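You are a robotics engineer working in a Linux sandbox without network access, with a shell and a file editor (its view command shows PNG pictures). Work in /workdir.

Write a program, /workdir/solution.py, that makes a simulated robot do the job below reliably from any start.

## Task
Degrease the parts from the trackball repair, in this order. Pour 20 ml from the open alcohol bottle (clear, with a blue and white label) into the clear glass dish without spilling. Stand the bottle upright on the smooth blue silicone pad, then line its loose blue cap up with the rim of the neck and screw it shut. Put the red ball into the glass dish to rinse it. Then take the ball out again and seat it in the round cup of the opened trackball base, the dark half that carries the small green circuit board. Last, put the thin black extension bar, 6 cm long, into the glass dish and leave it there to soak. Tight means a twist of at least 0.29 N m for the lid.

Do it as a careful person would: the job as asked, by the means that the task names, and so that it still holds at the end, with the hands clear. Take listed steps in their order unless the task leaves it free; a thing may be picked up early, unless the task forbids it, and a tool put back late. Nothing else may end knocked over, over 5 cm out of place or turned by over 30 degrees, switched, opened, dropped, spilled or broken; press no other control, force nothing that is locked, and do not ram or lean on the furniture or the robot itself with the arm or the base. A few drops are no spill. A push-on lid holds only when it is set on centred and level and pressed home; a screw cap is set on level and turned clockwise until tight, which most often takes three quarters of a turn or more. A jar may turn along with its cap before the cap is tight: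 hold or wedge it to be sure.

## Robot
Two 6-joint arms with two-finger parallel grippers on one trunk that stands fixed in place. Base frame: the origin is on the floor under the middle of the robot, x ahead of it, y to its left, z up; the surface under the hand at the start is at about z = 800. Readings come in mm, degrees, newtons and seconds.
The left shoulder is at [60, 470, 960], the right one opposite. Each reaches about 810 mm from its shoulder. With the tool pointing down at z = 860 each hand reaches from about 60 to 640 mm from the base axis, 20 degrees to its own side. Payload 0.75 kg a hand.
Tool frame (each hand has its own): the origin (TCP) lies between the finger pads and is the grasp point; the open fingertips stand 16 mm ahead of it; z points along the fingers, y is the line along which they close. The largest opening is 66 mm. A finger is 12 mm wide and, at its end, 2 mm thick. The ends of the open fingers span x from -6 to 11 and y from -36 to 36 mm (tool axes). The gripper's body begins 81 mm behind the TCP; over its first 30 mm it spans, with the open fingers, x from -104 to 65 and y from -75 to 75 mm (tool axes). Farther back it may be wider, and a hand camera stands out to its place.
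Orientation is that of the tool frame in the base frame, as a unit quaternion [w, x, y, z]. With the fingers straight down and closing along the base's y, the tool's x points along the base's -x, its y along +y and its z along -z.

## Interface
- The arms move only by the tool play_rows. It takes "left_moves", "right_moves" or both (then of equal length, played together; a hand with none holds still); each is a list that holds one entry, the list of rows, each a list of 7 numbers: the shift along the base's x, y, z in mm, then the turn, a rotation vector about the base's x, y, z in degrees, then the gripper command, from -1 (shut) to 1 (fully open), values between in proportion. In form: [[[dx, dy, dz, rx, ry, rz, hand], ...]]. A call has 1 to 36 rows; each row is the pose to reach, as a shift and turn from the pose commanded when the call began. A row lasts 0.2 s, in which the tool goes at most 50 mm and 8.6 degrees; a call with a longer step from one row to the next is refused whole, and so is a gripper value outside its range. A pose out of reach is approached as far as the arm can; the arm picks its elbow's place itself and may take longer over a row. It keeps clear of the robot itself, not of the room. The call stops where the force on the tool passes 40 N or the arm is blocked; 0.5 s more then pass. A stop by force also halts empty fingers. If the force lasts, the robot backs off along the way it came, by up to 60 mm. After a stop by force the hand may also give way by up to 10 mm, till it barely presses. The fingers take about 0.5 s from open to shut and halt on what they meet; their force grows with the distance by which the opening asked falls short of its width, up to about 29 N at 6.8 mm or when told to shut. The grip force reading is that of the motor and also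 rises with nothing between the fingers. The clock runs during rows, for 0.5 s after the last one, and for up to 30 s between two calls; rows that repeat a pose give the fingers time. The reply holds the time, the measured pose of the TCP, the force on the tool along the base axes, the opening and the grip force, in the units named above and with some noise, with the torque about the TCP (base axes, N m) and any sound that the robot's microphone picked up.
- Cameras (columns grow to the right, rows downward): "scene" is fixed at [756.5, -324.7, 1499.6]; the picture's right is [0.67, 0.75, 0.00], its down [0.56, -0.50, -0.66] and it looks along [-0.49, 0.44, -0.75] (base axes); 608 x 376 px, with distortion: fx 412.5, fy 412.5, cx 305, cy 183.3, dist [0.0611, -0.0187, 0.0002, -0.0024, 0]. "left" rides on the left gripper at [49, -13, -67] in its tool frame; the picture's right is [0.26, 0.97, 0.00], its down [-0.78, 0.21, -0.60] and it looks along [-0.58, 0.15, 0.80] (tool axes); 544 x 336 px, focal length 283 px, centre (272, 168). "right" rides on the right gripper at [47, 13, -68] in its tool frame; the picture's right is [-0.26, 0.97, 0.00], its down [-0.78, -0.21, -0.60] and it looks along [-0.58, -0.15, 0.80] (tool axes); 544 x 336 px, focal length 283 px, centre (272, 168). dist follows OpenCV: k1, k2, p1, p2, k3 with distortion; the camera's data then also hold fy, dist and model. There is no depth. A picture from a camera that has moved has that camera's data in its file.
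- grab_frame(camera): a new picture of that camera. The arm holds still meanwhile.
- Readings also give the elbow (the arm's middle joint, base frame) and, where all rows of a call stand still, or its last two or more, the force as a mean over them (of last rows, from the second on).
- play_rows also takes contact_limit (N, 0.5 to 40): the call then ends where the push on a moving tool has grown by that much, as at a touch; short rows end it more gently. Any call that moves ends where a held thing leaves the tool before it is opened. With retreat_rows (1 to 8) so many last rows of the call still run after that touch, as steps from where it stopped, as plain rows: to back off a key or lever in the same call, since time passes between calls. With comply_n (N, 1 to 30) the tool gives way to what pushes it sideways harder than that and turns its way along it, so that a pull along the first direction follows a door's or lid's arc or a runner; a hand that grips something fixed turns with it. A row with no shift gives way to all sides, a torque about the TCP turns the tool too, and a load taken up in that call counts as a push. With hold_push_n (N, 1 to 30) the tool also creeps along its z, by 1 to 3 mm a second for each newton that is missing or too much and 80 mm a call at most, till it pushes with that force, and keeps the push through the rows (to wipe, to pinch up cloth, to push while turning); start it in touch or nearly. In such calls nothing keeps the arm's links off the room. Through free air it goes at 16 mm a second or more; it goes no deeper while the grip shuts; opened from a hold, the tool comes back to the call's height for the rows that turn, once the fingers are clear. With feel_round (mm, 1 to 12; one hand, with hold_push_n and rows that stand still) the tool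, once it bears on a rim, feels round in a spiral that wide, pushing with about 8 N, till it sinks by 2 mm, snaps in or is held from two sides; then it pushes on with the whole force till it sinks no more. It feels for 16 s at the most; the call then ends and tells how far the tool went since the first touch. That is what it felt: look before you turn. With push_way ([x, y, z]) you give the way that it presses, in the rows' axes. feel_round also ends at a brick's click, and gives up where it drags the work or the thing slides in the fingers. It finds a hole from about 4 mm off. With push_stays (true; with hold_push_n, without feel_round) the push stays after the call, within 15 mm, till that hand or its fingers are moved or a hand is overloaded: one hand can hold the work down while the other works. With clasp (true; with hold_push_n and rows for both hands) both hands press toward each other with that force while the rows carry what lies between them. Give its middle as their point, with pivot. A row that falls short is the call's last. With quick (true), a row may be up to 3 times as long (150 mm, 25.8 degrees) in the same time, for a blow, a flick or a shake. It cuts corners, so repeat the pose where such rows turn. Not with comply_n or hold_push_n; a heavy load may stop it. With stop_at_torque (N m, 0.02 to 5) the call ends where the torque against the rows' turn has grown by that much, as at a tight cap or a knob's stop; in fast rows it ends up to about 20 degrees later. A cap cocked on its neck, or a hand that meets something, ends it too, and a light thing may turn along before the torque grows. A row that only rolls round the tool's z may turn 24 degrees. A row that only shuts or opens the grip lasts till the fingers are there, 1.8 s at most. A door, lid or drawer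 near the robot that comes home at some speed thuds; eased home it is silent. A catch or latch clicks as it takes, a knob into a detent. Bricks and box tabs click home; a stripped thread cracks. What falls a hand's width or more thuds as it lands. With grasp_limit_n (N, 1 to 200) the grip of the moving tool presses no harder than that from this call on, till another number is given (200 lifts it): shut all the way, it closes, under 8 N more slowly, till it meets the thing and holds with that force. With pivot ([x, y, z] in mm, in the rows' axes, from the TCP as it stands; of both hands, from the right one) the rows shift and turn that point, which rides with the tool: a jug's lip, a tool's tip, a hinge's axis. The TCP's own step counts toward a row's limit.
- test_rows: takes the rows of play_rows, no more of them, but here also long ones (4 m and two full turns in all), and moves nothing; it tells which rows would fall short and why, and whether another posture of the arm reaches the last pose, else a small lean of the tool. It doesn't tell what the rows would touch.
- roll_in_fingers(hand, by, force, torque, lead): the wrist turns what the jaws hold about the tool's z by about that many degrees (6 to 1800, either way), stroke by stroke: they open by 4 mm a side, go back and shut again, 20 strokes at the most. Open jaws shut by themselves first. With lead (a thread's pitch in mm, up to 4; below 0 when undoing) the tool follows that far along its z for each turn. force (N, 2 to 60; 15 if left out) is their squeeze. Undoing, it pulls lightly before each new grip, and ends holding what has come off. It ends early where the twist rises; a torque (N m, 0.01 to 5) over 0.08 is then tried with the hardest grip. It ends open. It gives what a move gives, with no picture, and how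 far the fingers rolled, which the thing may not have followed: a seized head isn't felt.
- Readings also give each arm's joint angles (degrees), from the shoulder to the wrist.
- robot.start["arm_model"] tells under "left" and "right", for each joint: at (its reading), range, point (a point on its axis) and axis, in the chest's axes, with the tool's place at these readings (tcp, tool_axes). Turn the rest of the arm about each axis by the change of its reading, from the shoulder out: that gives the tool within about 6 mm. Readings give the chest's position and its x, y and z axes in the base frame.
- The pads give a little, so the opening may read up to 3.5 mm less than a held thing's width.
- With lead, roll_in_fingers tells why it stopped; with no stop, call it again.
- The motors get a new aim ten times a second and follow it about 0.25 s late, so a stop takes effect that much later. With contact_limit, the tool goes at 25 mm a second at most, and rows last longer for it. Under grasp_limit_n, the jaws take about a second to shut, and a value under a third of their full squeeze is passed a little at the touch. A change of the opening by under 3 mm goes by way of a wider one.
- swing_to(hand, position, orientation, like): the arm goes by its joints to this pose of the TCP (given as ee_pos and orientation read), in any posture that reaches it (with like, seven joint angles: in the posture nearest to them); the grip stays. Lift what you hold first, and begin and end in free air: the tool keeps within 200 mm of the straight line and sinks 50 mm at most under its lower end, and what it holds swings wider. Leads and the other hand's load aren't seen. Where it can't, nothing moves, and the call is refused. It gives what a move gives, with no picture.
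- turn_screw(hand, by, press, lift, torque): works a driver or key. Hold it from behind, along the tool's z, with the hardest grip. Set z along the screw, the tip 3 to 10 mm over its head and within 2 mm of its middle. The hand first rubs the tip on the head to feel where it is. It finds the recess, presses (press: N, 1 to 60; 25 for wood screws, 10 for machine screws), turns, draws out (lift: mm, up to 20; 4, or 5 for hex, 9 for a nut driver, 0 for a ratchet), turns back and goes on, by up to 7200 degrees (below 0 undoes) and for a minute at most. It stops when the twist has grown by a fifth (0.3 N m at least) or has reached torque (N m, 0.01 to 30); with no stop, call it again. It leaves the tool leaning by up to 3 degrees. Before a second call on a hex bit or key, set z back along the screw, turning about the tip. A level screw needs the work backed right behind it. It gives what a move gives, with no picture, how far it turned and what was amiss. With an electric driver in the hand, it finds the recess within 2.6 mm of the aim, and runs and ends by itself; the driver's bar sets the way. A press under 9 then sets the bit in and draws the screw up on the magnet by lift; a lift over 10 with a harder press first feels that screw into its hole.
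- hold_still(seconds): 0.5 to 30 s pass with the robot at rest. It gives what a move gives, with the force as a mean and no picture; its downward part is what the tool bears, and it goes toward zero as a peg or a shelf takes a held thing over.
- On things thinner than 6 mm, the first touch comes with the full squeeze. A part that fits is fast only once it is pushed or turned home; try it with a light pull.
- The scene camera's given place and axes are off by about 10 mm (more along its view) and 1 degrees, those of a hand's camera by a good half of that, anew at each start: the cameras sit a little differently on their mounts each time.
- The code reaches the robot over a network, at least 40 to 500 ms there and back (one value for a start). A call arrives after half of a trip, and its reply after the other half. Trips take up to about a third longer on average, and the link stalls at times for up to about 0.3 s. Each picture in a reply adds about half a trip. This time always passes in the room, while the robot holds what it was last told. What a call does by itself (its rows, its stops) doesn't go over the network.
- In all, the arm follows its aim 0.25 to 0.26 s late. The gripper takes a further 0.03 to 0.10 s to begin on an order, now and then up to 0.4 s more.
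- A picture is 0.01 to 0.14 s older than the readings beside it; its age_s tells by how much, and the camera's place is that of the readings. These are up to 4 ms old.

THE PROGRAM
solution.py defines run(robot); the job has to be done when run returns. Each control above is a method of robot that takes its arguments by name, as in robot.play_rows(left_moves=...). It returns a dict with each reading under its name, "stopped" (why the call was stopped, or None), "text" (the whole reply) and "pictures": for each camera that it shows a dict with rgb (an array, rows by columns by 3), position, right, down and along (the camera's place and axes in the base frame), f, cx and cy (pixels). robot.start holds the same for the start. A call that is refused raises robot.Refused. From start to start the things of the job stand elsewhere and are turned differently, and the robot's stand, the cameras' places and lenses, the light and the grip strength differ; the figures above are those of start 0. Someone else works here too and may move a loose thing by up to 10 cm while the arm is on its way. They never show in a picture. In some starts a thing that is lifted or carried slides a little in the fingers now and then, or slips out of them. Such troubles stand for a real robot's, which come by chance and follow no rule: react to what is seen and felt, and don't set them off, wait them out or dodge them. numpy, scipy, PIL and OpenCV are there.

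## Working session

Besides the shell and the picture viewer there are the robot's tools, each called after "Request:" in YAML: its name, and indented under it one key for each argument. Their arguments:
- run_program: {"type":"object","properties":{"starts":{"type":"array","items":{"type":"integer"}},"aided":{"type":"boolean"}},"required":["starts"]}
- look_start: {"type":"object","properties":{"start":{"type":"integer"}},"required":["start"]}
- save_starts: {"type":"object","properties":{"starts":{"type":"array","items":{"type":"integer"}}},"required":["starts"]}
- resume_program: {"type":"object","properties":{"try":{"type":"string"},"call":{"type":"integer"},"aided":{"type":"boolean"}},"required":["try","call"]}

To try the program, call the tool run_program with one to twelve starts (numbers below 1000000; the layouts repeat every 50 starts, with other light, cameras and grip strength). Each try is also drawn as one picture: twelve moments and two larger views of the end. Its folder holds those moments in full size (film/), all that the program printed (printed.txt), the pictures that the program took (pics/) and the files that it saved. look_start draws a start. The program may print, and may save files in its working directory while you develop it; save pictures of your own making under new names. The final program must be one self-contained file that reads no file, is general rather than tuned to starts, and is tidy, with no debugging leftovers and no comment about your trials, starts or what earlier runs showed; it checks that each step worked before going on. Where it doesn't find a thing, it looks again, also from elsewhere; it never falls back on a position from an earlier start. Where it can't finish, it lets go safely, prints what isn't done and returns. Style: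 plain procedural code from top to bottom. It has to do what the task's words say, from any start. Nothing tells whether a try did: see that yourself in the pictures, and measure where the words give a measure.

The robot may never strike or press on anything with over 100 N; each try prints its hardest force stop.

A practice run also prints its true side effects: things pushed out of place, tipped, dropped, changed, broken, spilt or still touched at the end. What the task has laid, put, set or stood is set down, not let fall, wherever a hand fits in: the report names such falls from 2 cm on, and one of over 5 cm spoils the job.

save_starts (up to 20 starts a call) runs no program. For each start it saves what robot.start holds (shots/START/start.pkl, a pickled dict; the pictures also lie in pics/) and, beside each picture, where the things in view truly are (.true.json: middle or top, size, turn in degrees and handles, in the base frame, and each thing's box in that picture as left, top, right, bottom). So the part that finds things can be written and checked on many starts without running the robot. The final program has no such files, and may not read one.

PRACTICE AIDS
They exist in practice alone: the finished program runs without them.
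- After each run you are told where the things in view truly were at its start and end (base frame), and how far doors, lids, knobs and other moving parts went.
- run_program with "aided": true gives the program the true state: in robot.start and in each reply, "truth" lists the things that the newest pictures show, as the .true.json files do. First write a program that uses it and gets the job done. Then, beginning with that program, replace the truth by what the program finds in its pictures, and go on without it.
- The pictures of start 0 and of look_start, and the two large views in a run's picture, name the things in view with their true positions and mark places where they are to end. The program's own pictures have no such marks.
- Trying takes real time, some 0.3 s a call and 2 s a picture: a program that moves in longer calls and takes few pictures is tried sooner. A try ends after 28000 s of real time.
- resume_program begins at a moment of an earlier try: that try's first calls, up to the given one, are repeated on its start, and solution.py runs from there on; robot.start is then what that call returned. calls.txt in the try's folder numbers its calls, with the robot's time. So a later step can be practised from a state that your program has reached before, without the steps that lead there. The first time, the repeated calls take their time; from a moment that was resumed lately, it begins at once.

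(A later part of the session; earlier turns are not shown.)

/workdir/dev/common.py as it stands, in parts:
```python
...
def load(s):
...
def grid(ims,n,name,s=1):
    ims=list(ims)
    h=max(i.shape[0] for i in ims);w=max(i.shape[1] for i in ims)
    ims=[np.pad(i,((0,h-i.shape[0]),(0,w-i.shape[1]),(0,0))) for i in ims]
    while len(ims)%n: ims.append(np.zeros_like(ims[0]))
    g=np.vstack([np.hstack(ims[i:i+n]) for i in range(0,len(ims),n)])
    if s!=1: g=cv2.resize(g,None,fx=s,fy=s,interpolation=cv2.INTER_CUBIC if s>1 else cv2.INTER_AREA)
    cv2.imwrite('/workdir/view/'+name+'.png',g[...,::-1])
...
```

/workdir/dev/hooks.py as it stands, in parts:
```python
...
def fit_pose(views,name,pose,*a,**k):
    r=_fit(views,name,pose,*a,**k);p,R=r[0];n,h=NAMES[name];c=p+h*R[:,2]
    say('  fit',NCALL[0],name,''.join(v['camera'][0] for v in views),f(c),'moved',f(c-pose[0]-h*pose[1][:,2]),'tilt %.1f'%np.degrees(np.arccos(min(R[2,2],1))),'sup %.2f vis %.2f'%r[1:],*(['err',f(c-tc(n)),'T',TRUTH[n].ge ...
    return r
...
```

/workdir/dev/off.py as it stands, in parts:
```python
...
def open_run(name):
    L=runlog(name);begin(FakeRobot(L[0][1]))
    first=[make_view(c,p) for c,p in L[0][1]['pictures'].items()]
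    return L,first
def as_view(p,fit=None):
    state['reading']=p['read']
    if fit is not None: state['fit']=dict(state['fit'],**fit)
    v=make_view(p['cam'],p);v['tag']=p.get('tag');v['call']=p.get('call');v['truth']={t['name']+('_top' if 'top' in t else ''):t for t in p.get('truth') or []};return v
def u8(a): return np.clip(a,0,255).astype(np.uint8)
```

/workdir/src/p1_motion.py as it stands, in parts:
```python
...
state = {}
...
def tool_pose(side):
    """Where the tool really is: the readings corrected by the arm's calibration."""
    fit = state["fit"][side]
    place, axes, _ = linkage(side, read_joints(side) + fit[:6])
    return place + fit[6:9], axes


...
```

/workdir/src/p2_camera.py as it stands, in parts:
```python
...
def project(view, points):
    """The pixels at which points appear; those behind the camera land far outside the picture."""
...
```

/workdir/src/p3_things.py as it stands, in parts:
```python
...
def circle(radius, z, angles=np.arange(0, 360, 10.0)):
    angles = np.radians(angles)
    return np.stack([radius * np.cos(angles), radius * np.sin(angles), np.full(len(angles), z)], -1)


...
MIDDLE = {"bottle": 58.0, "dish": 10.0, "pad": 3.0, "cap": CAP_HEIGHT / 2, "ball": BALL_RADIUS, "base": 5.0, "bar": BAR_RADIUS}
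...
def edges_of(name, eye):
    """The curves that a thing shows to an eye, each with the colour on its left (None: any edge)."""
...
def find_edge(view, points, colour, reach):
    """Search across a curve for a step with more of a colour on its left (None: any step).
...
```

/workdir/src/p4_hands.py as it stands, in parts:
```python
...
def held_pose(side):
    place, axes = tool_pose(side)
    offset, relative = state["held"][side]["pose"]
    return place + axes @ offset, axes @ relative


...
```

```bash
cd /workdir && cat src/p5_pour.py
```

```text
# ---------------------------------------------------------------- pouring

DOSE = 20.0
BORE, BOTTLE_FLOOR = 21.0, 1.5
LIP_HEAD = 2.75  # how far the liquid stands over the lip when the flow has died down
WINDOW = 86.0  # the gap between the ends of the label
ROUND = np.arange(0, 360, 3.0)


def within(angles, middle, half):
    return abs((angles - middle + 180) % 360 - 180) < half


def unrolled(view, heights):
    """The bottle's wall as a picture (rows are heights, columns go round), and which columns show."""
    foot = place_of("bottle")
    pixels = project(view, foot + np.array([circle(BOTTLE_RADIUS - 0.7, height, ROUND) for height in heights]))
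    shown = within(ROUND, heading_of(view["place"] - foot), 56) & (sample(view["free"], pixels).min(0) > 0.99)
    return sample(view["rgb"], pixels), shown


def window_votes(view):
    """For each direction round the bottle, how well a gap in the label there agrees with a view."""
    wall, shown = unrolled(view, np.linspace(BAND[0] + 3, BAND[1] - 3, 4))
    bare = np.where(np.median(tint(wall, BLUE), 0) < 0.17, 1, -1) * shown
    return np.array([bare[within(ROUND, middle, WINDOW / 2)].sum() for middle in ROUND])


def read_level(view, window):
    """The height of the liquid's rim, a straight edge with the bright surface above it; None if not plain."""
    heights = np.arange(24, 70, 0.2)
    wall, shown = unrolled(view, heights)
    shown &= within(ROUND, window, WINDOW / 2 - 7)
    if shown.sum() < 14:
        return None
    rise = np.percentile(gaussian_filter1d(np.log(wall[:, shown].mean(2) + 10), 2.5, axis=0, order=1), 30, axis=1)
    best = rise.argmax()
    return heights[best] if rise[best] > max(0.005, 2 * rise[abs(heights - heights[best]) > 3].max()) else None


def measure_fill():
    """How many ml the standing bottle holds, read through the gap in its label."""
    target = locate("bottle") + 50 * UP
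    votes, tried = np.zeros(len(ROUND)), []
    for _ in range(6):
        window = ROUND[votes.argmax()] if tried else state.get("window", bearing("right", target) + 180)
        side, (pose,), heading = choose(
            (side, [aiming(side, target, facing(heading + 180, lean), 165)], heading)
            for heading in window + np.array([0, 20, -20, 35, -35, 50, -50, 80, -80])
            for lean in (34, 27) for side in ("right", "left") if not within(np.array(tried), heading, 12).any())
        park(OTHER[side])
        set_opening(side, OPENING)
        travel(side, *pose)
        view = look(side)
        confirm(view, "bottle")
        tried.append(heading)
        votes += window_votes(view)
        state["window"] = ROUND[votes.argmax()]
        level = read_level(view, state["window"])
        if level is not None:
            return np.pi * BORE**2 * (level - BOTTLE_FLOOR) / 1000
    raise Trouble("the level in the bottle cannot be read")


def tilt_that_leaves(volume):
    """The tilt at which the bottle can hold no more than so many ml."""
    heights = np.arange(BOTTLE_FLOOR, BOTTLE_HEIGHT, 0.1)
    bores = np.interp(heights, [70, 75, 80, 90, 93], [BORE, 20, 17.5, 12, 10.2])
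    tilts = np.radians(np.arange(92, 45, -0.25))[:, None]
    depths = ((BOTTLE_HEIGHT - heights) * np.cos(tilts) + LIP_HEAD) / np.sin(tilts) - bores[-1]
    wet = np.clip(depths / bores, -1, 1)
    volumes = (bores**2 * (np.arccos(-wet) + wet * np.sqrt(1 - wet**2))).sum(1) * 0.1 / 1000
    return np.interp(volume, volumes, np.degrees(tilts[:, 0]))


def take_bottle(lean):
    """Grasp the bottle from the side, by choice with the fingers at this lean, and lift it."""
    place = locate("bottle") + MIDDLE["bottle"] * UP
    poses = [(place, facing(bearing("right", place) + swing, lean))
             for lean in (lean, 55, 64, 72, 45) for swing in (30, 25, 35, 20, 45, 15, 55, 10, 65, -30, -45)]
    _, (_, (place, axes)) = choose((("right", [approach(*pose), pose]) for pose in poses), but=["bottle"])
    state["things"]["bottle"] = place_of("bottle"), about_z(heading_of(axes[:, 2]))
    grasp("right", "bottle", place, axes)
    move("right", [(tool_pose("right")[0] + 32 * UP, axes)], 12)
    check_hold("right")


def tipping(mouth, heading, tilt, lift=30.0):
    """The tool pose that tips the held bottle toward a heading, its mouth over a place and its heel at a height."""
    axes = about_z(heading) @ about_y(tilt)
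    height = TABLE + lift + BOTTLE_HEIGHT * axes[2, 2] - BOTTLE_RADIUS * axes[2, 0]
    middle = at_height(mouth, height) - (BOTTLE_HEIGHT - MIDDLE["bottle"]) * axes[:, 2]
    return holding_at("right", middle, axes @ state["held"]["right"]["pose"][1].T)


def bottle_now():
    """The held bottle's mouth, heading and tilt."""
    foot, axes = held_pose("right")
    heading = heading_of(np.cross(axes[:, 1], UP))
    return foot + BOTTLE_HEIGHT * axes[:, 2], heading, np.degrees(np.arctan2(-axes[2, 0], axes[2, 2]))


def bottle_path(*stations):
    """Tool poses that take the held bottle through stations (mouth, heading, tilt)."""
    return [tipping(*(a + (b - a) * share for a, b in zip(start, end)))
            for start, end in zip((bottle_now(), *stations), stations) for share in np.linspace(0, 1, 7)[1:]]


def pour_plans(dish):
    """The heading changes only while the bottle is tipped, when the wrist is well bent."""
    for swing in (0, 10, -10, 20, -20, 30, -30):
        heading = bearing("left", dish) + 90 + swing
        mouth = dish - 8 * about_z(heading)[:, 0]
        path = bottle_path((mouth, bottle_now()[1], 45), (mouth, heading, 55), (mouth, heading, 65))
        yield "right", path + [tipping(mouth, heading, 85)], mouth, heading


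def stand_plans(middle):
    mouth, _, tilt = bottle_now()
    for pull in (15, 30):
        foot = middle + pull * unit(at_height(SHOULDER["right"] - middle, 0))
        for swing in (30, 25, 35, 20, 45, 15, 55, 10, 0):
            heading = bearing("right", foot) + swing
            path = bottle_path((mouth, heading, min(tilt, 45)), (foot, heading, 0))
            yield "right", path + [tipping(foot, heading, 0, 0)], foot, heading


def stand_bottle(middle):
    """Stand the held bottle on the bench close to a place."""
    _, path, foot, heading = choose(stand_plans(middle), but=["bottle"])
    move("right", path[:-1], 15, 4)
    check_hold("right")
    state["window"] += heading - heading_of(state["held"]["right"]["from"][1][:, 2])
    set_down("right", foot + MIDDLE["bottle"] * UP, tipping(foot, heading, 0)[1])
    release("right")
    draw_back("right")


def watch_tilt():
    """See from the side how the bottle really lies. Its edges show right up to the finger, so none is masked."""
    check_hold("right")
    view = look("left")
    view["free"][2:-2, 2:-2] = 1
    pose, support, _ = fit_pose([view], "bottle", held_pose("right"), [2, 1, 2, 1, 2, 1], tool_pose("right")[1], (3, 1.5, 1, 1))
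    if support < 0.3:
        raise Trouble("the bottle's tilt cannot be seen")
    note_hold("right", pose)


def tip_out(dish, tilt):
    """Tip the held bottle over the dish to a tilt, wait for the flow to die down, and tip it back."""
    _, path, mouth, heading = choose(pour_plans(dish), but=["bottle"])
    move("right", path[:-1], 15, 4)
    target = at_height(mouth - 45 * about_z(heading)[:, 0], TABLE + 55)
    _, (pose,) = choose((("left", [aiming("left", target, facing(heading - 90 + swing, lean), distance)])
                         for swing in (0, 15, 30) for distance in (215, 245, 275) for lean in (34, 42)), but=["bottle"])
    travel("left", *pose)
    mouth = mouth + confirm(look("left"), "dish")
    for stage in (tilt - 9, tilt - 2.5, tilt - 0.8, tilt):
        watch_tilt()
        move("right", [tipping(mouth, heading, step) for step in np.linspace(bottle_now()[2], stage, 13)[1:]], 5, 0.6)
    for _ in range(4):
        order("hold_still", seconds=3)
        watch_tilt()
        if bottle_now()[2] > tilt + 0.7:
            break
        if bottle_now()[2] < tilt - 0.3:
            move("right", [tipping(mouth, heading, tilt)], 5, 0.3)
    move("right", [tipping(mouth, heading, 60)], 10, 3)
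    park("left")


def pour():
    """Pour the dose and stand the bottle on the pad, where its level tells whether more is needed."""
    allowance = 0
    for attempt in range(4):
        fill = measure_fill()
        rest = state.setdefault("rest", fill - DOSE)
        if fill < rest + 2:
            print("Poured %.1f ml." % (rest + DOSE - fill))
            return
        allowance += min(fill - rest - 1, 4) * (attempt > 0)
        pad, dish = locate("pad"), locate("dish")
        take_bottle(np.clip(apart(dish, SHOULDER["right"]) / 5 - 40, 57, 72))
        tip_out(dish, tilt_that_leaves(rest - allowance))
        stand_bottle(at_height(pad, MAT))
    raise Trouble("too little comes out of the bottle")


def stand_on_pad():
    """Make sure that the bottle stands well within the pad."""
    for _ in range(3):
        pad = locate("pad")
        if apart(locate("bottle"), pad) < 37:
            return
        take_bottle(60)
        stand_bottle(at_height(pad, MAT))
    raise Trouble("the bottle does not stay on the pad")
```

```bash
cd /workdir && cat src/p6_cap.py src/p7_parts.py dev/hooks.py dev/mk.sh
```

```text
# ---------------------------------------------------------------- the cap

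CAP_DEPTH = 12.0  # how far the cap's middle is held ahead of the grasp point
CAP_SEAT = BOTTLE_HEIGHT - 10  # where its rim rests on the thread
THREAD_PITCH = 3.0
TIGHT = 0.29


def take_cap():
    locate("cap", "left")
    point = grip_point("cap")
    turns = [facing(bearing("left", point) + swing, lean, roll)
             for lean in (0, 8, 15, 22, 30, 38) for swing, roll in ((0, 0), (30, 0), (-30, 0), (70, 0), (-70, 0))]
    poses = [(point - CAP_DEPTH * axes[:, 2], axes) for axes in turns]
    _, (_, pose) = choose((("left", [approach(*pose), pose]) for pose in poses), GRIP_OPENING["cap"], ["cap"])
    grasp("left", "cap", *pose)
    move("left", [(tool_pose("left")[0] + 15 * UP, pose[1])], 8)
    check_hold("left")


def steady_bottle():
    """Hold the standing bottle with nearly level fingers, which leaves room for the other hand above."""
    foot = place_of("bottle")
    turns = [facing(bearing("right", foot) + swing, 85) for swing in (25, 32, 18, 40, -25, -35, 50)]
    poses = [(foot + 67 * UP + 3 * axes[:, 2], axes) for axes in turns]
    _, (_, pose) = choose((("right", [approach(*pose), pose]) for pose in poses), but=["bottle", "cap"])
    grasp("right", "bottle", *pose)


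def cap_over_neck(height):
    """The left hand's pose that holds the cap level on the bottle's axis, its rim at a height over the foot."""
    foot, axes = held_pose("right")
    relative = state["held"]["left"]["pose"][1]
    tool_axes = about_z(bearing("left", foot) + 15 - heading_of(np.cross(relative[1], UP))) @ relative.T
    return holding_at("left", foot + (height + MIDDLE["cap"]) * axes[:, 2], tool_axes)


def set_cap_on():
    """Line the held cap up with the rim of the neck, and lower it until it sits on the thread."""
    travel("left", *cap_over_neck(BOTTLE_HEIGHT + 16), speed=20)
    for _ in range(4):
        check_hold("left")
        settle("left", *cap_over_neck(BOTTLE_HEIGHT + 14))
        views = [look(side) for side in SIDES]
        for side, spread in (("left", [2, 2, 2, 2, 2, 0]), ("right", [2, 2, 2, 0.5, 0.5, 0])):
            note_hold(side, fit_pose(views, state["held"][side]["name"], held_pose(side), spread, reaches=(3, 1.5, 1))[0])
        settle("left", *cap_over_neck(BOTTLE_HEIGHT + 5), 0.8, 6)
        move("left", [cap_over_neck(CAP_SEAT - 1)], 3, free=False)
        if (held_pose("left")[0] - held_pose("right")[0])[2] < CAP_SEAT + 3 and grips("left", "cap"):
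            release("left")
            state["turned"] = 0
            return
        move("left", [cap_over_neck(BOTTLE_HEIGHT + 14)], 8)
    raise Trouble("the cap does not go onto the neck")


def twist():
    return state["reading"]["left_wrist_torque"][2]


def screw_stroke(middle):
    """Take a fresh grip on the cap and turn it clockwise as far as the wrist goes. True once it is tight."""
    def hand(angle, press=0.0):
        sunk = THREAD_PITCH * min(state["turned"], 300) / 360
        return middle + (CAP_DEPTH - sunk - press) * UP, facing(bearing("left", middle) + 148 - angle)

    move("left", [(hand(0)[0], about_z(angle) @ facing(bearing("left", middle))) for angle in
                  np.linspace(-read_joints("left")[5], 158, 8)], 10, 8)
    settle("left", *hand(-8), 1.0)
    move("left", [hand(0)])
    idle = twist()
    set_opening("left", 0)
    if not grips("left", "cap"):
        raise Trouble("the cap is not on the neck")
    angle, firm = 0, 0
    while angle < 305 and twist() - idle < 1.65 * TIGHT and firm < 4:
        step = 3 if twist() - idle > 0.3 * TIGHT else 10
        angle += step
        state["turned"] += step
        move("left", [hand(angle, 2.5)], 10, 8, free=False)
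        firm = firm + 1 if twist() - idle > 1.2 * TIGHT else 0
    tight = twist() - idle > 1.2 * TIGHT
    move("left", [hand(angle - 1)], free=False)
    set_opening("left", GRIP_OPENING["cap"])
    return tight


def cap_on_bottle():
    """The cap's height over the bottle's foot and its tilt, if it is seen on the neck."""
    foot = locate("bottle")
    side, (pose,) = choose(("right", [aiming("right", foot + 90 * UP, facing(bearing("right", foot) + swing, lean), 175)])
                           for swing in (0, 20, -20) for lean in (25, 35))
    park("left")
    travel(side, *pose)
    view = look(side)
    confirm(view, "bottle")
    foot = place_of("bottle")
    (rim, axes), support, _ = fit_pose([view], "cap", (foot + CAP_SEAT * UP, np.eye(3)), [0.5, 0.5, 3, 4, 4, 0])
    return (rim[2] - foot[2], np.degrees(np.arccos(min(axes[2, 2], 1)))) if support > LEAST_SUPPORT else None


def screw_cap():
    if cap_on_bottle() is None:
        take_cap()
        waiting = place_of("bottle") + 130 * unit(at_height(SHOULDER["left"] - place_of("bottle"), 0))
        travel("left", at_height(waiting, TRAVEL_HEIGHT), tool_pose("left")[1], speed=20)
    steady_bottle()
    if "left" in state["held"]:
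        set_cap_on()
    foot, axes = held_pose("right")
    middle = foot + (CAP_SEAT + MIDDLE["cap"]) * axes[:, 2]
    if apart(tool_pose("left")[0], middle) > 30:
        set_opening("left", GRIP_OPENING["cap"])
        travel("left", middle + 40 * UP, facing(bearing("left", middle)))
    if not any(screw_stroke(middle) for _ in range(3)):
        raise Trouble("the cap does not tighten")
    state["things"].pop("cap", None)
    park("left")
    release("right")
    draw_back("right")
    seat = cap_on_bottle()
    if seat is None or seat[0] > CAP_SEAT + 1.5 or seat[1] > 7:
        raise Trouble("the cap does not sit square on the neck")


# ---------------------------------------------------------------- the ball and the bar

DISH_FLOOR = 2.5
BALL_DEPTH = 9.0  # how far the ball's middle is held ahead of the grasp point


def tip_drop(axes, ahead):
    """How far the fingertips reach below a point that lies so far ahead of the grasp point."""
    return (16 - ahead) * -axes[2, 2] + 6 * abs(axes[2, 0])


def ball_plans(side, point):
    for lean in (0, 10, 20, 28, 35, 41, 46, 50, 54):
        for swing in (0, 35, -35, 70, -70):
            axes = facing(bearing(side, point) + swing, lean)
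            pose = point - BALL_DEPTH * axes[:, 2], axes
            yield side, [pose, approach(*pose), (pose[0] + 30 * UP, axes)], lean


def move_ball(goal, target):
    """Take the ball to a point over a target with the hand that reaches both most easily."""
    locate("ball")
    point = grip_point("ball")
    options = [[best_plan(ball_plans(side, end), GRIP_OPENING["ball"], ["ball"]) for end in (point, goal + 10 * UP)]
               for side in ("right", "left")]
    options = [option for option in options if all(plan for plan, _ in option)]
    if not options:
        raise Trouble("no hand reaches both the ball and the %s" % target)
    (pick, _), (put, _) = max(options, key=lambda option: min(room - plan[2] / 4 for plan, room in option))
    side, axes = pick[0], put[1][0][1]
    grasp(side, "ball", *pick[1][0])
    carry(side, goal + 35 * UP, axes)
    if target == "dish":
        goal = goal + confirm(look(side), "dish")
    else:
        look(side), look("scene")
        goal = goal + (tip_drop(axes, BALL_DEPTH) + 1.5) * UP
    set_down(side, goal, axes)
    release(side)
    draw_back(side)
    locate(target, side)
    locate("ball", side)


def rinse_ball():
    move_ball(locate("dish") + (DISH_FLOOR + BALL_RADIUS) * UP, "dish")
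    if apart(place_of("ball"), place_of("dish")) > DISH_RADIUS - 10:
        raise Trouble("the ball is not in the dish")


def seat_ball():
    move_ball(locate("base") + (CUP_FLOOR + BALL_RADIUS) * UP, "base")
    if length(place_of("ball") - place_of("base") - CUP_FLOOR * UP) > 9:
        raise Trouble("the ball is not in the cup")


def bar_plans(side):
    """Grasps across the bar. The fingers may meet it a little askew, and then turn it as they close."""
    place, bar_axes = state["things"]["bar"]
    choices = [(lean, skew, roll) for lean in range(0, 46, 5) for skew in (0, 9, -9, 18, -18) for roll in (0, 12, -12, 24, -24)]
    for lean, skew, roll in sorted(choices, key=lambda choice: np.abs(choice) @ [1, 0.7, 0.4]):
        for end in (0, 180):
            axes = facing(heading_of(bar_axes[:, 0]) + end + skew + roll, lean, roll)
            pose = place + tip_drop(axes, 13) * UP - 13 * axes[:, 2], axes
            yield side, [pose, approach(*pose), (pose[0] + 45 * UP, axes)]


def laying_plans(side, point):
    relative = state["held"][side]["pose"][1]
    for swing in (-30, 0, -50, 30, -70, 50, 70):
        axes = about_z(bearing(side, point) + swing - heading_of(np.cross(relative[1], UP))) @ relative.T
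        pose = holding_at(side, point, axes)
        yield side, [pose, approach(*pose), (pose[0] + 40 * UP, axes)]


def soak_bar():
    goal = locate("dish") + (DISH_FLOOR + BAR_RADIUS) * UP
    locate("bar")
    side, ((place, axes), *_) = choose(bar_plans("right"), GRIP_OPENING["bar"])
    grasp(side, "bar", place - 1.5 * UP, axes)
    note_hold(side, (held_pose(side)[0], about_z(heading_of(np.cross(axes[:, 1], UP)))))
    move(side, [(tool_pose(side)[0] + 15 * UP, axes)], 8)
    check_hold(side)
    axes = choose(laying_plans(side, goal), GRIP_OPENING["bar"])[1][0][1]
    carry(side, goal + 35 * UP, axes)
    set_down(side, goal + confirm(look(side), "dish"), axes)
    release(side)
    draw_back(side)
    look(side)
    locate("dish")


# ---------------------------------------------------------------- the job

def put_back(side):
    """Set down what a hand holds where it was taken from."""
    name, (point, axes) = state["held"][side]["name"], state["held"][side]["from"]
    if grips(side, name) and length(grip_point(name, held_pose(side)) - point) > 8:
        if name == "bottle":
            return stand_bottle(point - MIDDLE[name] * UP)
        carry(side, point + 30 * UP, axes)
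        set_down(side, point, axes)
    release(side)
    draw_back(side)


def clear_hands():
    """Let go of everything safely and park both arms."""
    for side in SIDES:
        if side not in state["held"]:
            set_opening(side, max(state["opening"][side], gap(side) + 15))
    park("left")
    for side in ("right", "left"):
        if side in state["held"]:
            put_back(side)
        park(side)
        set_opening(side, OPENING)


def attempt(step, tries):
    """Try a step until it works. Returns None, or what went wrong the last time."""
    for _ in range(tries):
        try:
            return step()
        except (Trouble, state["robot"].Refused) as trouble:
            reason = str(trouble)
            print("Setback: %s." % reason)
            if step is not clear_hands and attempt(clear_hands, 3):
                break
    return reason


def run(robot):
    begin(robot)
    steps = [("look over the bench", survey),
             ("pour 20 ml into the glass dish", pour),
             ("stand the bottle on the pad", stand_on_pad),
             ("screw the cap shut", screw_cap),
             ("rinse the ball in the dish", rinse_ball),
             ("seat the ball in the trackball's cup", seat_ball),
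             ("leave the bar in the dish", soak_bar),
             ("take the hands clear", clear_hands)]
    for number, (_, step) in enumerate(steps):
        reason = attempt(step, 5)
        if reason:
            print("Not done, because %s: %s." % (reason, "; ".join(what for what, _ in steps[number:])))
            return
    print("The job is done.")

# ======================= development hooks =======================
import pickle, time, traceback
LOG=[];OUT=open('out.txt','w')
def say(*a): print(*a,file=OUT,flush=True)
def f(v,fm='%.1f'): return '['+' '.join(fm%x for x in np.ravel(v))+']'
_order=order
import copy,os
STATES={}
def order(name,**kw):
    STATES[NCALL[0]]=pickle.dumps(({k:v for k,v in state.items() if k not in('robot','reading','views','map')},{k:v for k,v in state['reading'].items() if k not in('pictures','truth','text')},TRUTH))
    r=_order(name,**kw)
    if r.get('truth'):
        for t in r['truth']: TRUTH[t['name']+('_top' if 'top' in t else '')]=t
    NCALL[0]+=1
    if name=='grab_frame':
        cam=kw['camera'];p=dict(r['pictures'][cam]);p.update(cam=cam,tag=TAG[0],truth=r.get('truth'),call=NCALL[0],
            read={k:v for k,v in state['reading'].items() if k not in('pictures','truth','text')},fit={s:v.copy() for s,v in state['fit'].items()})
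        LOG.append(('pic',p))
    else: LOG.append((name,kw,{k:v for k,v in r.items() if k!='pictures'}))
    extra={k:v for k,v in r.items() if not (k.startswith(('left_','right_','chest')) or 'joints allow' in k or k in('stopped','text','truth','pictures','time_s','taken','stops so far'))}
    if r['stopped'] or extra: say('  !!',NCALL[0],name,r['stopped'] or '',extra)
    return r
TRUTH={};TAG=[''];NCALL=[0]
def snap(cam,tag=''):
    TAG[0]=tag;order('grab_frame',camera=cam);TAG[0]=''
def tc(n): t=TRUTH[n];return np.array(t.get('centre') or t['top'],float)
def tell(*names):
    for n in names: say('  T',NCALL[0],state['reading']['time_s'],{k:v for k,v in TRUTH.get(n,{}).items() if k not in('size','box')})
def where(side,p=None,R=None,tag=''):
    a,B=tool_pose(side);q=read_joints(side)
    say('  @',NCALL[0],tag,side,f(a),*(['err',f(a-p),f(turn_between(R,B))] if p is not None else []),'q',f(q,'%.0f'),'lag',f(joints_near(side,*state['aim'][side],q)-q,'%.2f'),'F',f(state['reading'][side+'_wrist_force']),'M',f(state['reading'][side+'_wrist_torque'],'%.2f'),'gap',gap(side))
CAL0={'left':np.array([0.57, -0.22, 0.38, -1.81, -0.92, -2.65, -1.29, 1.41, 0.75, -5.6, -2.3, -9.17, -0.08, -0.21, -0.0]),
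 'right':np.array([-1.03, -0.61, 0.71, 3.33, -1.79, 1.77, -2.62, -1.5, 2.23, 1.57, 7.61, 2.64, -0.11, -0.51, 0.03])}
_run=globals().get('run')
def run(robot):
    LOG.append(('start',robot.start))
    for t in robot.start.get('truth') or []: TRUTH[t['name']+('_top' if 'top' in t else '')]=t
    try:
        if 'exp' in globals(): begin(robot);exp(robot)
        else: _run(robot)
    except Exception: say(traceback.format_exc());print('EXCEPTION',traceback.format_exc()[-200:])
    finally: pickle.dump(LOG,open('log.pkl','wb'));pickle.dump(STATES,open('states.pkl','wb'))
def go(side,p,R,speed=35,spin=7,n=0,tag='',**kw):
    p=np.array(p,float);glide(side,[(p,R)],speed,spin,**kw);where(side,p,R,tag)
    if n: settle(side,p,R,n);where(side,p,R,'  settled')
def restore(runname,call):
    st,rd,tr=pickle.loads(pickle.load(open('/workdir/runs/%s/states.pkl'%runname,'rb'))[call])
    state.update(st);TRUTH.update(tr);NCALL[0]=call
    if 'time_s' not in state['reading']: state['reading']=rd

_fit=fit_pose
NAMES={'bottle':('alcohol bottle',54),'dish':('glass dish',11),'cap':('lid',8),'ball':('red trackball ball',17),'pad':('blue silicone pad_top',3),'bar':('black extension bar',3.7),'base':("trackball's ball cup_top",4)}
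def fit_pose(views,name,pose,*a,**k):
    r=_fit(views,name,pose,*a,**k);p,R=r[0];n,h=NAMES[name];c=p+h*R[:,2]
    say('  fit',NCALL[0],name,''.join(v['camera'][0] for v in views),f(c),'moved',f(c-pose[0]-h*pose[1][:,2]),'tilt %.1f'%np.degrees(np.arccos(min(R[2,2],1))),'sup %.2f vis %.2f'%r[1:],*(['err',f(c-tc(n)),'T',TRUTH[n].get('tilt')] if n in TRUTH else []))
    return r
_search=search
def search(views,name,*a):
    r=_search(views,name,*a);say('  search',NCALL[0],name,len(views),' '.join('%.2f%s'%(s,f(p[0][:2],'%.0f')) for s,p in r));return r
_best=best_plan
def best_plan(*a,**k):
    r=_best(*a,**k)
    if r[1]<COMFORT: say('  room %.1f'%r[1],r[0] and r[0][0],traceback.extract_stack()[-2].name,traceback.extract_stack()[-3].name)
    return r
def _wrap(name,show=lambda r:r):
    g=globals()[name]
    def w(*a,**k):
        say('>',NCALL[0],state['reading']['time_s'],name,*[x for x in a if isinstance(x,str)]);old=TAG[0];TAG[0]=name
        try: r=g(*a,**k)
        except Trouble as t: say('  TROUBLE',NCALL[0],name,t);raise
        finally: TAG[0]=old
        o=show(r)
        if o is not None: say('<',name,o)
        return r
    globals()[name]=w
def _t(*ns): return ' '.join('%s%s/%s/%s'%(n,f(tc(NAMES[n][0]),'%.0f'),TRUTH[NAMES[n][0]].get('tilt'),TRUTH[NAMES[n][0]].get('yaw')) for n in ns if NAMES[n][0] in TRUTH)
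for _n in 'survey pour measure_fill take_bottle tip_out stand_bottle stand_on_pad screw_cap take_cap steady_bottle cap_on_bottle rinse_ball seat_ball soak_bar put_back clear_hands carry'.split(): _wrap(_n)
_wrap('watch_tilt',lambda r:'%.2f'%bottle_now()[2]);_wrap('set_cap_on',lambda r:_t('cap','bottle'));_wrap('screw_stroke',lambda r:'%s %s %s %s'%(r,state['turned'],_t('cap','bottle'),f([e[2]['left_wrist_torque'][2] for e in LOG[-45:] if e[0]=='play_rows'],'%.2f')))
_grasp=grasp
def grasp(side,name,p,R):
    say('> grasp',side,name,'lean %.0f swing %.0f'%(np.degrees(np.arccos(-R[2,2])),heading_of(np.cross(R[:,1],UP))-bearing(side,p)));TAG[0]='grasp'
    try: _grasp(side,name,p,R)
    finally: where(side,p,R);say('   ',_t(name))
_release=release
def release(side):
    n=state['held'][side]['name'];where(side);a=_t(n);_release(side);say('< release',a,'->',_t(n))
#!/bin/bash
cd /workdir; cat src/p[0-9]*.py dev/hooks.py ${1:+dev/$1} > solution.py; python3 -m py_compile solution.py
```

```bash
cd /workdir && head -80 runs/016_start5/out.txt | cut -c1-220; cat dev/data.py dev/common.py dev/off.py; ls runs/016_start5
```

```text
> 0 0.0 survey
  search 45 bottle 8 0.38[318 -28] 0.16[412 280] 0.14[488 282]
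  search 45 dish 8 0.88[328 -144] 0.32[750 138] 0.29[716 172]
  search 45 pad 8 0.94[426 148] 0.45[426 200] 0.39[426 96]
  search 45 cap 8 0.88[466 20] 0.44[754 136] 0.44[380 210]
  search 45 ball 8 0.98[510 -194] 0.48[646 -324] 0.47[586 -312]
  search 45 base 8 0.91[602 44] 0.64[742 -148] 0.63[486 236]
  search 45 bar 8 0.63[608 68] 0.58[498 98] 0.56[498 204]
> 45 97.9 pour
> 45 97.9 measure_fill
  search 47 bottle 1 0.37[316 -30] 0.22[380 -42] 0.21[350 110]
  fit 47 bottle r [316.4 -30.9 855.9] moved [0.4 -0.9 0.9] tilt 0.0 sup 0.60 vis 1.00 err [7.4 -1.9 1.9] T 0
  fit 50 bottle r [316.6 -31.8 854.8] moved [0.2 -0.9 -1.2] tilt 0.0 sup 0.63 vis 1.00 err [7.6 -2.8 0.8] T 0
  fit 53 bottle r [315.9 -29.9 855.0] moved [-0.7 1.9 0.2] tilt 0.0 sup 0.60 vis 1.00 err [6.9 -0.9 1.0] T 0
  fit 56 bottle r [316.7 -31.4 854.4] moved [0.8 -1.6 -0.6] tilt 0.0 sup 0.58 vis 1.00 err [7.7 -2.4 0.4] T 0
< measure_fill 78.55458182521652
  search 58 pad 1 0.97[430 148] 0.47[430 122] 0.46[430 174]
  fit 58 pad r [428.3 149.6 803.9] moved [-1.7 1.6 -0.1] tilt 0.0 sup 0.98 vis 1.00 err [8.3 -0.4 0.9] T None
  search 60 dish 1 1.00[328 -146] 0.26[328 -264] 0.24[366 -218]
  fit 60 dish r [327.9 -145.5 811.2] moved [-0.1 0.5 -0.8] tilt 0.0 sup 0.90 vis 1.00 err [8.9 -0.5 0.2] T 0
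> 60 153.6 take_bottle
  search 62 bottle 1 0.34[317 -31] 0.21[379 -43] 0.21[349 107]
  fit 62 bottle r [316.4 -30.9 856.2] moved [-0.4 0.6 1.2] tilt 0.0 sup 0.54 vis 1.00 err [7.4 -1.9 2.2] T 0
> grasp right bottle lean 57 swing 30
  fit 65 bottle r [317.3 -28.4 854.3] moved [0.9 2.4 -1.9] tilt 0.0 sup 0.62 vis 0.95 err [8.3 0.6 0.3] T 0
  fit 67 bottle r [316.9 -29.9 854.5] moved [-0.3 -1.5 0.2] tilt 0.0 sup 0.54 vis 0.99 err [7.9 -0.9 0.5] T 0
  @ 69  right [316.3 -29.3 858.3] err [-0.1 1.6 -1.9] [0.1 0.1 -0.1] q [47 26 116 104 38 -133] lag [0.03 -0.17 -0.88 -0.19 -0.01 0.28] F [-6.9 -8.1 3.6] M [0.23 0.05 0.10] gap 42.8
    bottle[308 -28 854]/0/148.0
  fit 71 bottle r [316.2 -27.1 880.0] moved [0.2 2.4 -0.0] tilt 2.4 sup 0.49 vis 0.63 err [8.2 -0.1 0.0] T 1
> 71 174.2 tip_out
  fit 75 dish l [325.4 -143.5 810.7] moved [-2.5 2.0 -0.6] tilt 0.0 sup 0.84 vis 0.76 err [6.4 1.5 -0.3] T 0
> 75 188.4 watch_tilt
  fit 76 bottle r [276.9 -168.7 873.2] moved [-1.4 -0.1 0.9] tilt 64.4 sup 0.52 vis 0.78 err [7.9 -0.7 0.2] T 63
  fit 77 bottle l [277.1 -168.6 872.2] moved [0.2 0.2 -1.0] tilt 64.5 sup 0.15 vis 1.00 err [8.1 -0.6 -0.8] T 63
  TROUBLE 77 watch_tilt the bottle's tilt cannot be seen
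  TROUBLE 77 tip_out the bottle's tilt cannot be seen
  TROUBLE 77 pour the bottle's tilt cannot be seen
> 77 188.4 clear_hands
> 80 196.5 put_back right
> 80 196.5 stand_bottle
  fit 83 bottle r [310.0 -43.3 882.6] moved [0.7 0.5 1.0] tilt 0.9 sup 0.59 vis 0.32 err [9.0 -1.3 0.6] T 1
  fit 84 bottle r [310.2 -43.2 882.6] moved [0.2 0.2 -0.0] tilt 1.0 sup 0.57 vis 0.33 err [9.2 -1.2 -0.4] T 1
  @ 87  right [309.1 -44.0 858.4] q [40 32 105 77 58 -128] lag [-0.13 -0.13 -0.15 0.08 0.02 0.12] F [1.4 1.1 4.8] M [-0.03 0.16 0.26] gap 42.8
< release bottle[301 -42 854]/1/173.0 -> bottle[301 -41 854]/0/173.0
> 93 222.5 pour
> 93 222.5 measure_fill
  search 95 bottle 1 0.42[308 -41] 0.21[348 39] 0.20[378 -47]
  fit 95 bottle r [307.8 -43.3 856.7] moved [0.2 -2.2 1.7] tilt 0.0 sup 0.65 vis 1.00 err [6.8 -2.3 2.7] T 0
  fit 98 bottle r [308.4 -44.6 855.9] moved [0.6 -1.3 -0.8] tilt 0.0 sup 0.55 vis 1.00 err [7.4 -3.6 1.9] T 0
  fit 101 bottle r [309.4 -43.3 854.4] moved [1.0 1.3 -1.5] tilt 0.0 sup 0.65 vis 1.00 err [8.4 -2.3 0.4] T 0
< measure_fill 78.55458182521652
  search 103 pad 1 0.80[428 150] 0.41[428 176] 0.38[428 124]
  fit 103 pad r [427.7 148.9 805.2] moved [-0.6 -0.7 1.2] tilt 0.0 sup 0.92 vis 0.97 err [7.7 -1.1 2.2] T None
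  search 105 dish 1 1.00[327 -146] 0.24[299 -214] 0.23[333 -240]
  fit 105 dish r [328.0 -145.7 811.2] moved [0.6 -0.1 -0.8] tilt 0.0 sup 0.89 vis 1.00 err [9.0 -0.7 0.2] T 0
> 105 246.4 take_bottle
  search 107 bottle 1 0.41[309 -41] 0.23[369 37] 0.20[377 -47]
  fit 107 bottle r [307.9 -43.5 856.8] moved [-1.5 -2.2 1.8] tilt 0.0 sup 0.63 vis 1.00 err [6.9 -2.5 2.8] T 0
> grasp right bottle lean 57 swing 30
  fit 110 bottle r [309.4 -41.6 854.2] moved [1.6 1.9 -2.6] tilt 0.0 sup 0.66 vis 0.93 err [8.4 -0.6 0.2] T 0
  fit 112 bottle r [309.2 -41.4 854.4] moved [-0.2 0.2 0.3] tilt 0.0 sup 0.54 vis 0.97 err [8.2 -0.4 0.4] T 0
  @ 114  right [310.3 -39.8 857.9] err [2.4 3.7 -2.9] [0.0 -0.3 -0.1] q [46 25 119 106 38 -136] lag [0.11 -0.35 -0.50 0.01 -0.06 0.37] F [-4.3 -7.3 5.3] M [0.13 0.08 0.22] gap 42.0
    bottle[303 -40 854]/0/173.0
  fit 116 bottle r [310.2 -40.6 878.7] moved [0.9 2.5 0.5] tilt 4.8 sup 0.39 vis 0.62 err [8.2 1.4 0.7] T 1
> 116 266.6 tip_out
  fit 120 dish l [325.0 -143.4 810.9] moved [-3.1 2.2 -0.3] tilt 0.0 sup 0.64 vis 0.78 err [6.0 1.6 -0.1] T 0
> 120 280.6 watch_tilt
  fit 121 bottle r [273.8 -166.8 874.5] moved [-2.3 -0.1 1.6] tilt 61.7 sup 0.55 vis 0.74 err [7.8 -0.8 0.5] T 61
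  fit 122 bottle l [273.0 -167.2 874.0] moved [-0.9 -0.4 -0.5] tilt 61.9 sup 0.18 vis 1.00 err [7.0 -1.2 -0.0] T 61
  TROUBLE 122 watch_tilt the bottle's tilt cannot be seen
  TROUBLE 122 tip_out the bottle's tilt cannot be seen
  TROUBLE 122 pour the bottle's tilt cannot be seen
> 122 280.6 clear_hands
> 125 288.9 put_back right
> 125 288.9 stand_bottle
  fit 128 bottle r [303.6 -52.4 885.4] moved [0.6 0.3 -0.6] tilt 0.9 sup 0.47 vis 0.47 err [8.6 -1.4 -0.6] T 1
  fit 129 bottle r [303.5 -52.1 885.5] moved [-0.1 0.3 0.0] tilt 0.6 sup 0.46 vis 0.47 err [8.5 -1.1 -0.5] T 1
  @ 135  right [301.2 -51.4 859.9] q [44 24 119 100 43 -135] lag [-0.03 -0.28 -0.08 -0.19 0.47 0.16] F [1.0 1.4 4.4] M [-0.40 -0.24 -0.19] gap 42.0
< release bottle[293 -51 856]/1/178.0 -> bottle[294 -51 854]/0/178.0
> 141 318.3 pour
from off import *
NAMES={'bottle':('alcohol bottle',54),'dish':('glass dish',11),'cap':('lid',8),'ball':('red trackball ball',17),'pad':('blue silicone pad_top',3),'bar':('black extension bar',4),'base':("trackball's ball cup_top",4)}
def foot(tr,n):
    t=tr[NAMES[n][0]];return np.array(t.get('centre') or t['top'],float)-[0,0,NAMES[n][1]]
def run_views(name,keep=lambda p:True):
    L,first=open_run(name);P=[e[1] for e in L if e[0]=='pic'];fit=P[-1]['fit']
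    tr={t['name']+('_top' if 'top' in t else ''):t for t in L[0][1].get('truth') or []}
    V=[]
    for e in L[1:]:
        for t in (e[1] if e[0]=='pic' else e[2]).get('truth') or []: tr[t['name']+('_top' if 'top' in t else '')]=t
        if e[0]=='pic' and keep(e[1]): v=as_view(e[1],fit);v['truth']=dict(tr);v['read']=e[1]['read'];V.append(v)
    return V
R14=['014_start%d'%s for s in range(2,8)]
import pickle, json, glob, numpy as np, cv2
def load(s):
    st=pickle.load(open(f'/workdir/shots/{s}/start.pkl','rb'))
    tr={}
    for c in ('scene','left','right'):
        for t in json.load(open(f'/workdir/shots/{s}/pics/000_{c}.true.json'))['things']:
            k=t['name']+('_top' if 'top' in t else '')
            tr.setdefault(k,dict(t)); tr[k].pop('box',None)
            if 'box' in t: tr[k]['box_'+c]=t['box']
    return st,tr
def camR(p): return np.array([p['right'],p['down'],p['along']],float).T
def proj(p,X):
    X=np.atleast_2d(np.asarray(X,float)); c=(X-np.asarray(p['position']))@camR(p)
    x=c[:,0]/c[:,2];y=c[:,1]/c[:,2]
    if 'dist' in p:
        k1,k2,p1,p2,k3=p['dist'];r2=x*x+y*y;g=1+k1*r2+k2*r2*r2+k3*r2**3
        x,y=x*g+2*p1*x*y+p2*(r2+2*x*x),y*g+p1*(r2+2*y*y)+2*p2*x*y
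    return np.c_[p['f']*x+p['cx'],p.get('fy',p['f'])*y+p['cy']]
def circ(c,r,n=40):
    a=np.linspace(0,2*np.pi,n); return np.c_[c[0]+r*np.cos(a),c[1]+r*np.sin(a),np.full(n,c[2])]
def draw(im,uv,col=(255,255,0),s=1,closed=False):
    cv2.polylines(im,[np.round((np.clip(uv,-3000,3000)*s)*16).astype(np.int32)],closed,col,1,cv2.LINE_AA,4)
def grid(ims,n,name,s=1):
    ims=list(ims)
    h=max(i.shape[0] for i in ims);w=max(i.shape[1] for i in ims)
    ims=[np.pad(i,((0,h-i.shape[0]),(0,w-i.shape[1]),(0,0))) for i in ims]
    while len(ims)%n: ims.append(np.zeros_like(ims[0]))
    g=np.vstack([np.hstack(ims[i:i+n]) for i in range(0,len(ims),n)])
    if s!=1: g=cv2.resize(g,None,fx=s,fy=s,interpolation=cv2.INTER_CUBIC if s>1 else cv2.INTER_AREA)
    cv2.imwrite('/workdir/view/'+name+'.png',g[...,::-1])
def runlog(name):
    return pickle.load(open(f'/workdir/runs/{name}/log.pkl','rb'))
def pics(name): return [e[1] for e in runlog(name) if e[0]=='pic']
def label(im,t):
    im=im.copy();cv2.putText(im,str(t),(4,18),0,0.6,(255,255,0),1,cv2.LINE_AA);return im
import sys; sys.path.insert(0,'/workdir/src')
np.set_printoptions(linewidth=200,suppress=True,precision=2)
import p1_motion as M1
def calcam(p,fit=None):
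    s=p['cam'];M1.state['reading']=p['read'];M1.state['fit']=fit or p['fit'];F=M1.state['fit'][s]
    a,A=M1.read_pose(s);b,B=M1.tool_pose(s)
    q=dict(p);q['position']=b+B@(A.T@(p['position']-a)+F[9:12]);q['right'],q['down'],q['along']=(B@M1.turn(F[12:15])@A.T@camR(p)).T
    q['tool']=(b,B);return q
def sample(p,X,interp=cv2.INTER_CUBIC):
    uv=(proj(p,X.reshape(-1,3))-.5).reshape(*X.shape[:-1],2).astype(np.float32)
    return cv2.remap(p['rgb'],uv[...,0],uv[...,1],interp)
def billboard(p,foot,up=(0,0,1),k=7,w=30,h0=-8,h1=116,ticks=True):
    up=np.array(up,float);s=np.cross(foot-p['position'],up);s/=np.linalg.norm(s)
    hs=np.arange(h1,h0,-1/k);ws=np.arange(-w,w,1/k)
    im=sample(p,foot+hs[:,None,None]*up+ws[None,:,None]*s)
    if ticks:
        for h in range(0,h1,10):
            y=int((h1-h)*k);cv2.putText(im,str(h),(0,y),0,.45,(255,255,0))
            for x in range(-20,21,10): cv2.drawMarker(im,(int((x+w)*k),y),(255,0,0),0,7)
    return im
def unwrap(p,foot,up=(0,0,1),k=7,r=21.,h0=-8,h1=116):
    up=np.array(up,float);s=np.cross(foot-p['position'],up);s/=np.linalg.norm(s);n=np.cross(s,up)
    hs=np.arange(h1,h0,-1/k);a=np.arcsin(np.arange(-20,20,1/k)/21)
    im=sample(p,foot+hs[:,None,None]*up+r*(np.sin(a)[None,:,None]*s+np.cos(a)[None,:,None]*n))
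    for h in range(0,h1,10):
        y=int((h1-h)*k);cv2.putText(im,str(h),(0,y),0,.45,(255,255,0));cv2.line(im,(0,y),(40,y),(255,0,0))
    return im
"""offline access to the program's own functions"""
import pickle,glob,time,sys,json
from common import grid,label,draw,runlog,pics,load
for _f in sorted(glob.glob('/workdir/src/p[0-9]*.py')): exec(compile(open(_f).read(),_f,'exec'))
np.set_printoptions(linewidth=200,suppress=True,precision=2)
class FakeRobot:
    class Refused(Exception): pass
    def __init__(s,start): s.start=start
def open_run(name):
    L=runlog(name);begin(FakeRobot(L[0][1]))
    first=[make_view(c,p) for c,p in L[0][1]['pictures'].items()]
    return L,first
def as_view(p,fit=None):
    state['reading']=p['read']
    if fit is not None: state['fit']=dict(state['fit'],**fit)
    v=make_view(p['cam'],p);v['tag']=p.get('tag');v['call']=p.get('call');v['truth']={t['name']+('_top' if 'top' in t else ''):t for t in p.get('truth') or []};return v
def u8(a): return np.clip(a,0,255).astype(np.uint8)
calls.txt
film
film.png
log.pkl
out.txt
pics
printed.txt
solution.py
states.pkl
```

```bash
cd /workdir && cat > dev/at.py <<'E'
from data import *
def at(run,call):
    """state just before the given picture call, and that picture's view"""
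    L,first=open_run(run)
    st,rd,tr=pickle.loads(pickle.load(open('/workdir/runs/%s/states.pkl'%run,'rb'))[call-1])
    state.update(st)
    p=[e[1] for e in L if e[0]=='pic' and e[1]['call']==call][0]
    v=as_view(p);tr.update(v['truth']);v['truth']=tr
    return v
def overlay(v,name,pose,s=3,crop=None,mask=True,found=True,reach=1.5):
    im=u8(v['rgb']*((0.6+0.4*v['free'][...,None]) if mask else 1));im=cv2.resize(im,None,fx=s,fy=s,interpolation=cv2.INTER_CUBIC)
    p,R=pose
    for pts,col in edges_of(name,(v['place']-p)@R):
        X=p+pts@R.T;uv=project(v,X)
        n,t,c,sh=find_edge(v,X,col,reach)
        for a,nn,tt,cc in zip(uv,n,t,c):
            cv2.circle(im,tuple(np.int32((a+.5)*s)),1,(255,255,0) if cc>.5 else (255,0,0),-1)
    if crop:
        c=np.int32((project(v,(p+MIDDLE[name]*R[:,2])[None])[0])*s);w,h=crop
        im=np.pad(im,((h,h),(w,w),(0,0)));c=np.clip(c,0,[v['rgb'].shape[1]*s,v['rgb'].shape[0]*s]);im=im[c[1]+h//2:c[1]+h+h//2,c[0]+w//2:c[0]+w+w//2]
    return im
E
cd dev && python3 -c "
from at import *
ims=[]
for c in (77,122):
    v=at('016_start5',c);v['free'][2:-2,2:-2]=1
    pose,s,_=fit_pose([v],'bottle',held_pose('right'),[2,1,2,1,2,1],tool_pose('right')[1],(3,1.5,1,1));print(s)
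    ims+=[u8(v['rgb']),overlay(v,'bottle',pose,4,(800,500))]
grid(ims,2,'a')
"
```

```text
0.14704406962675207
0.1754601141985725
```

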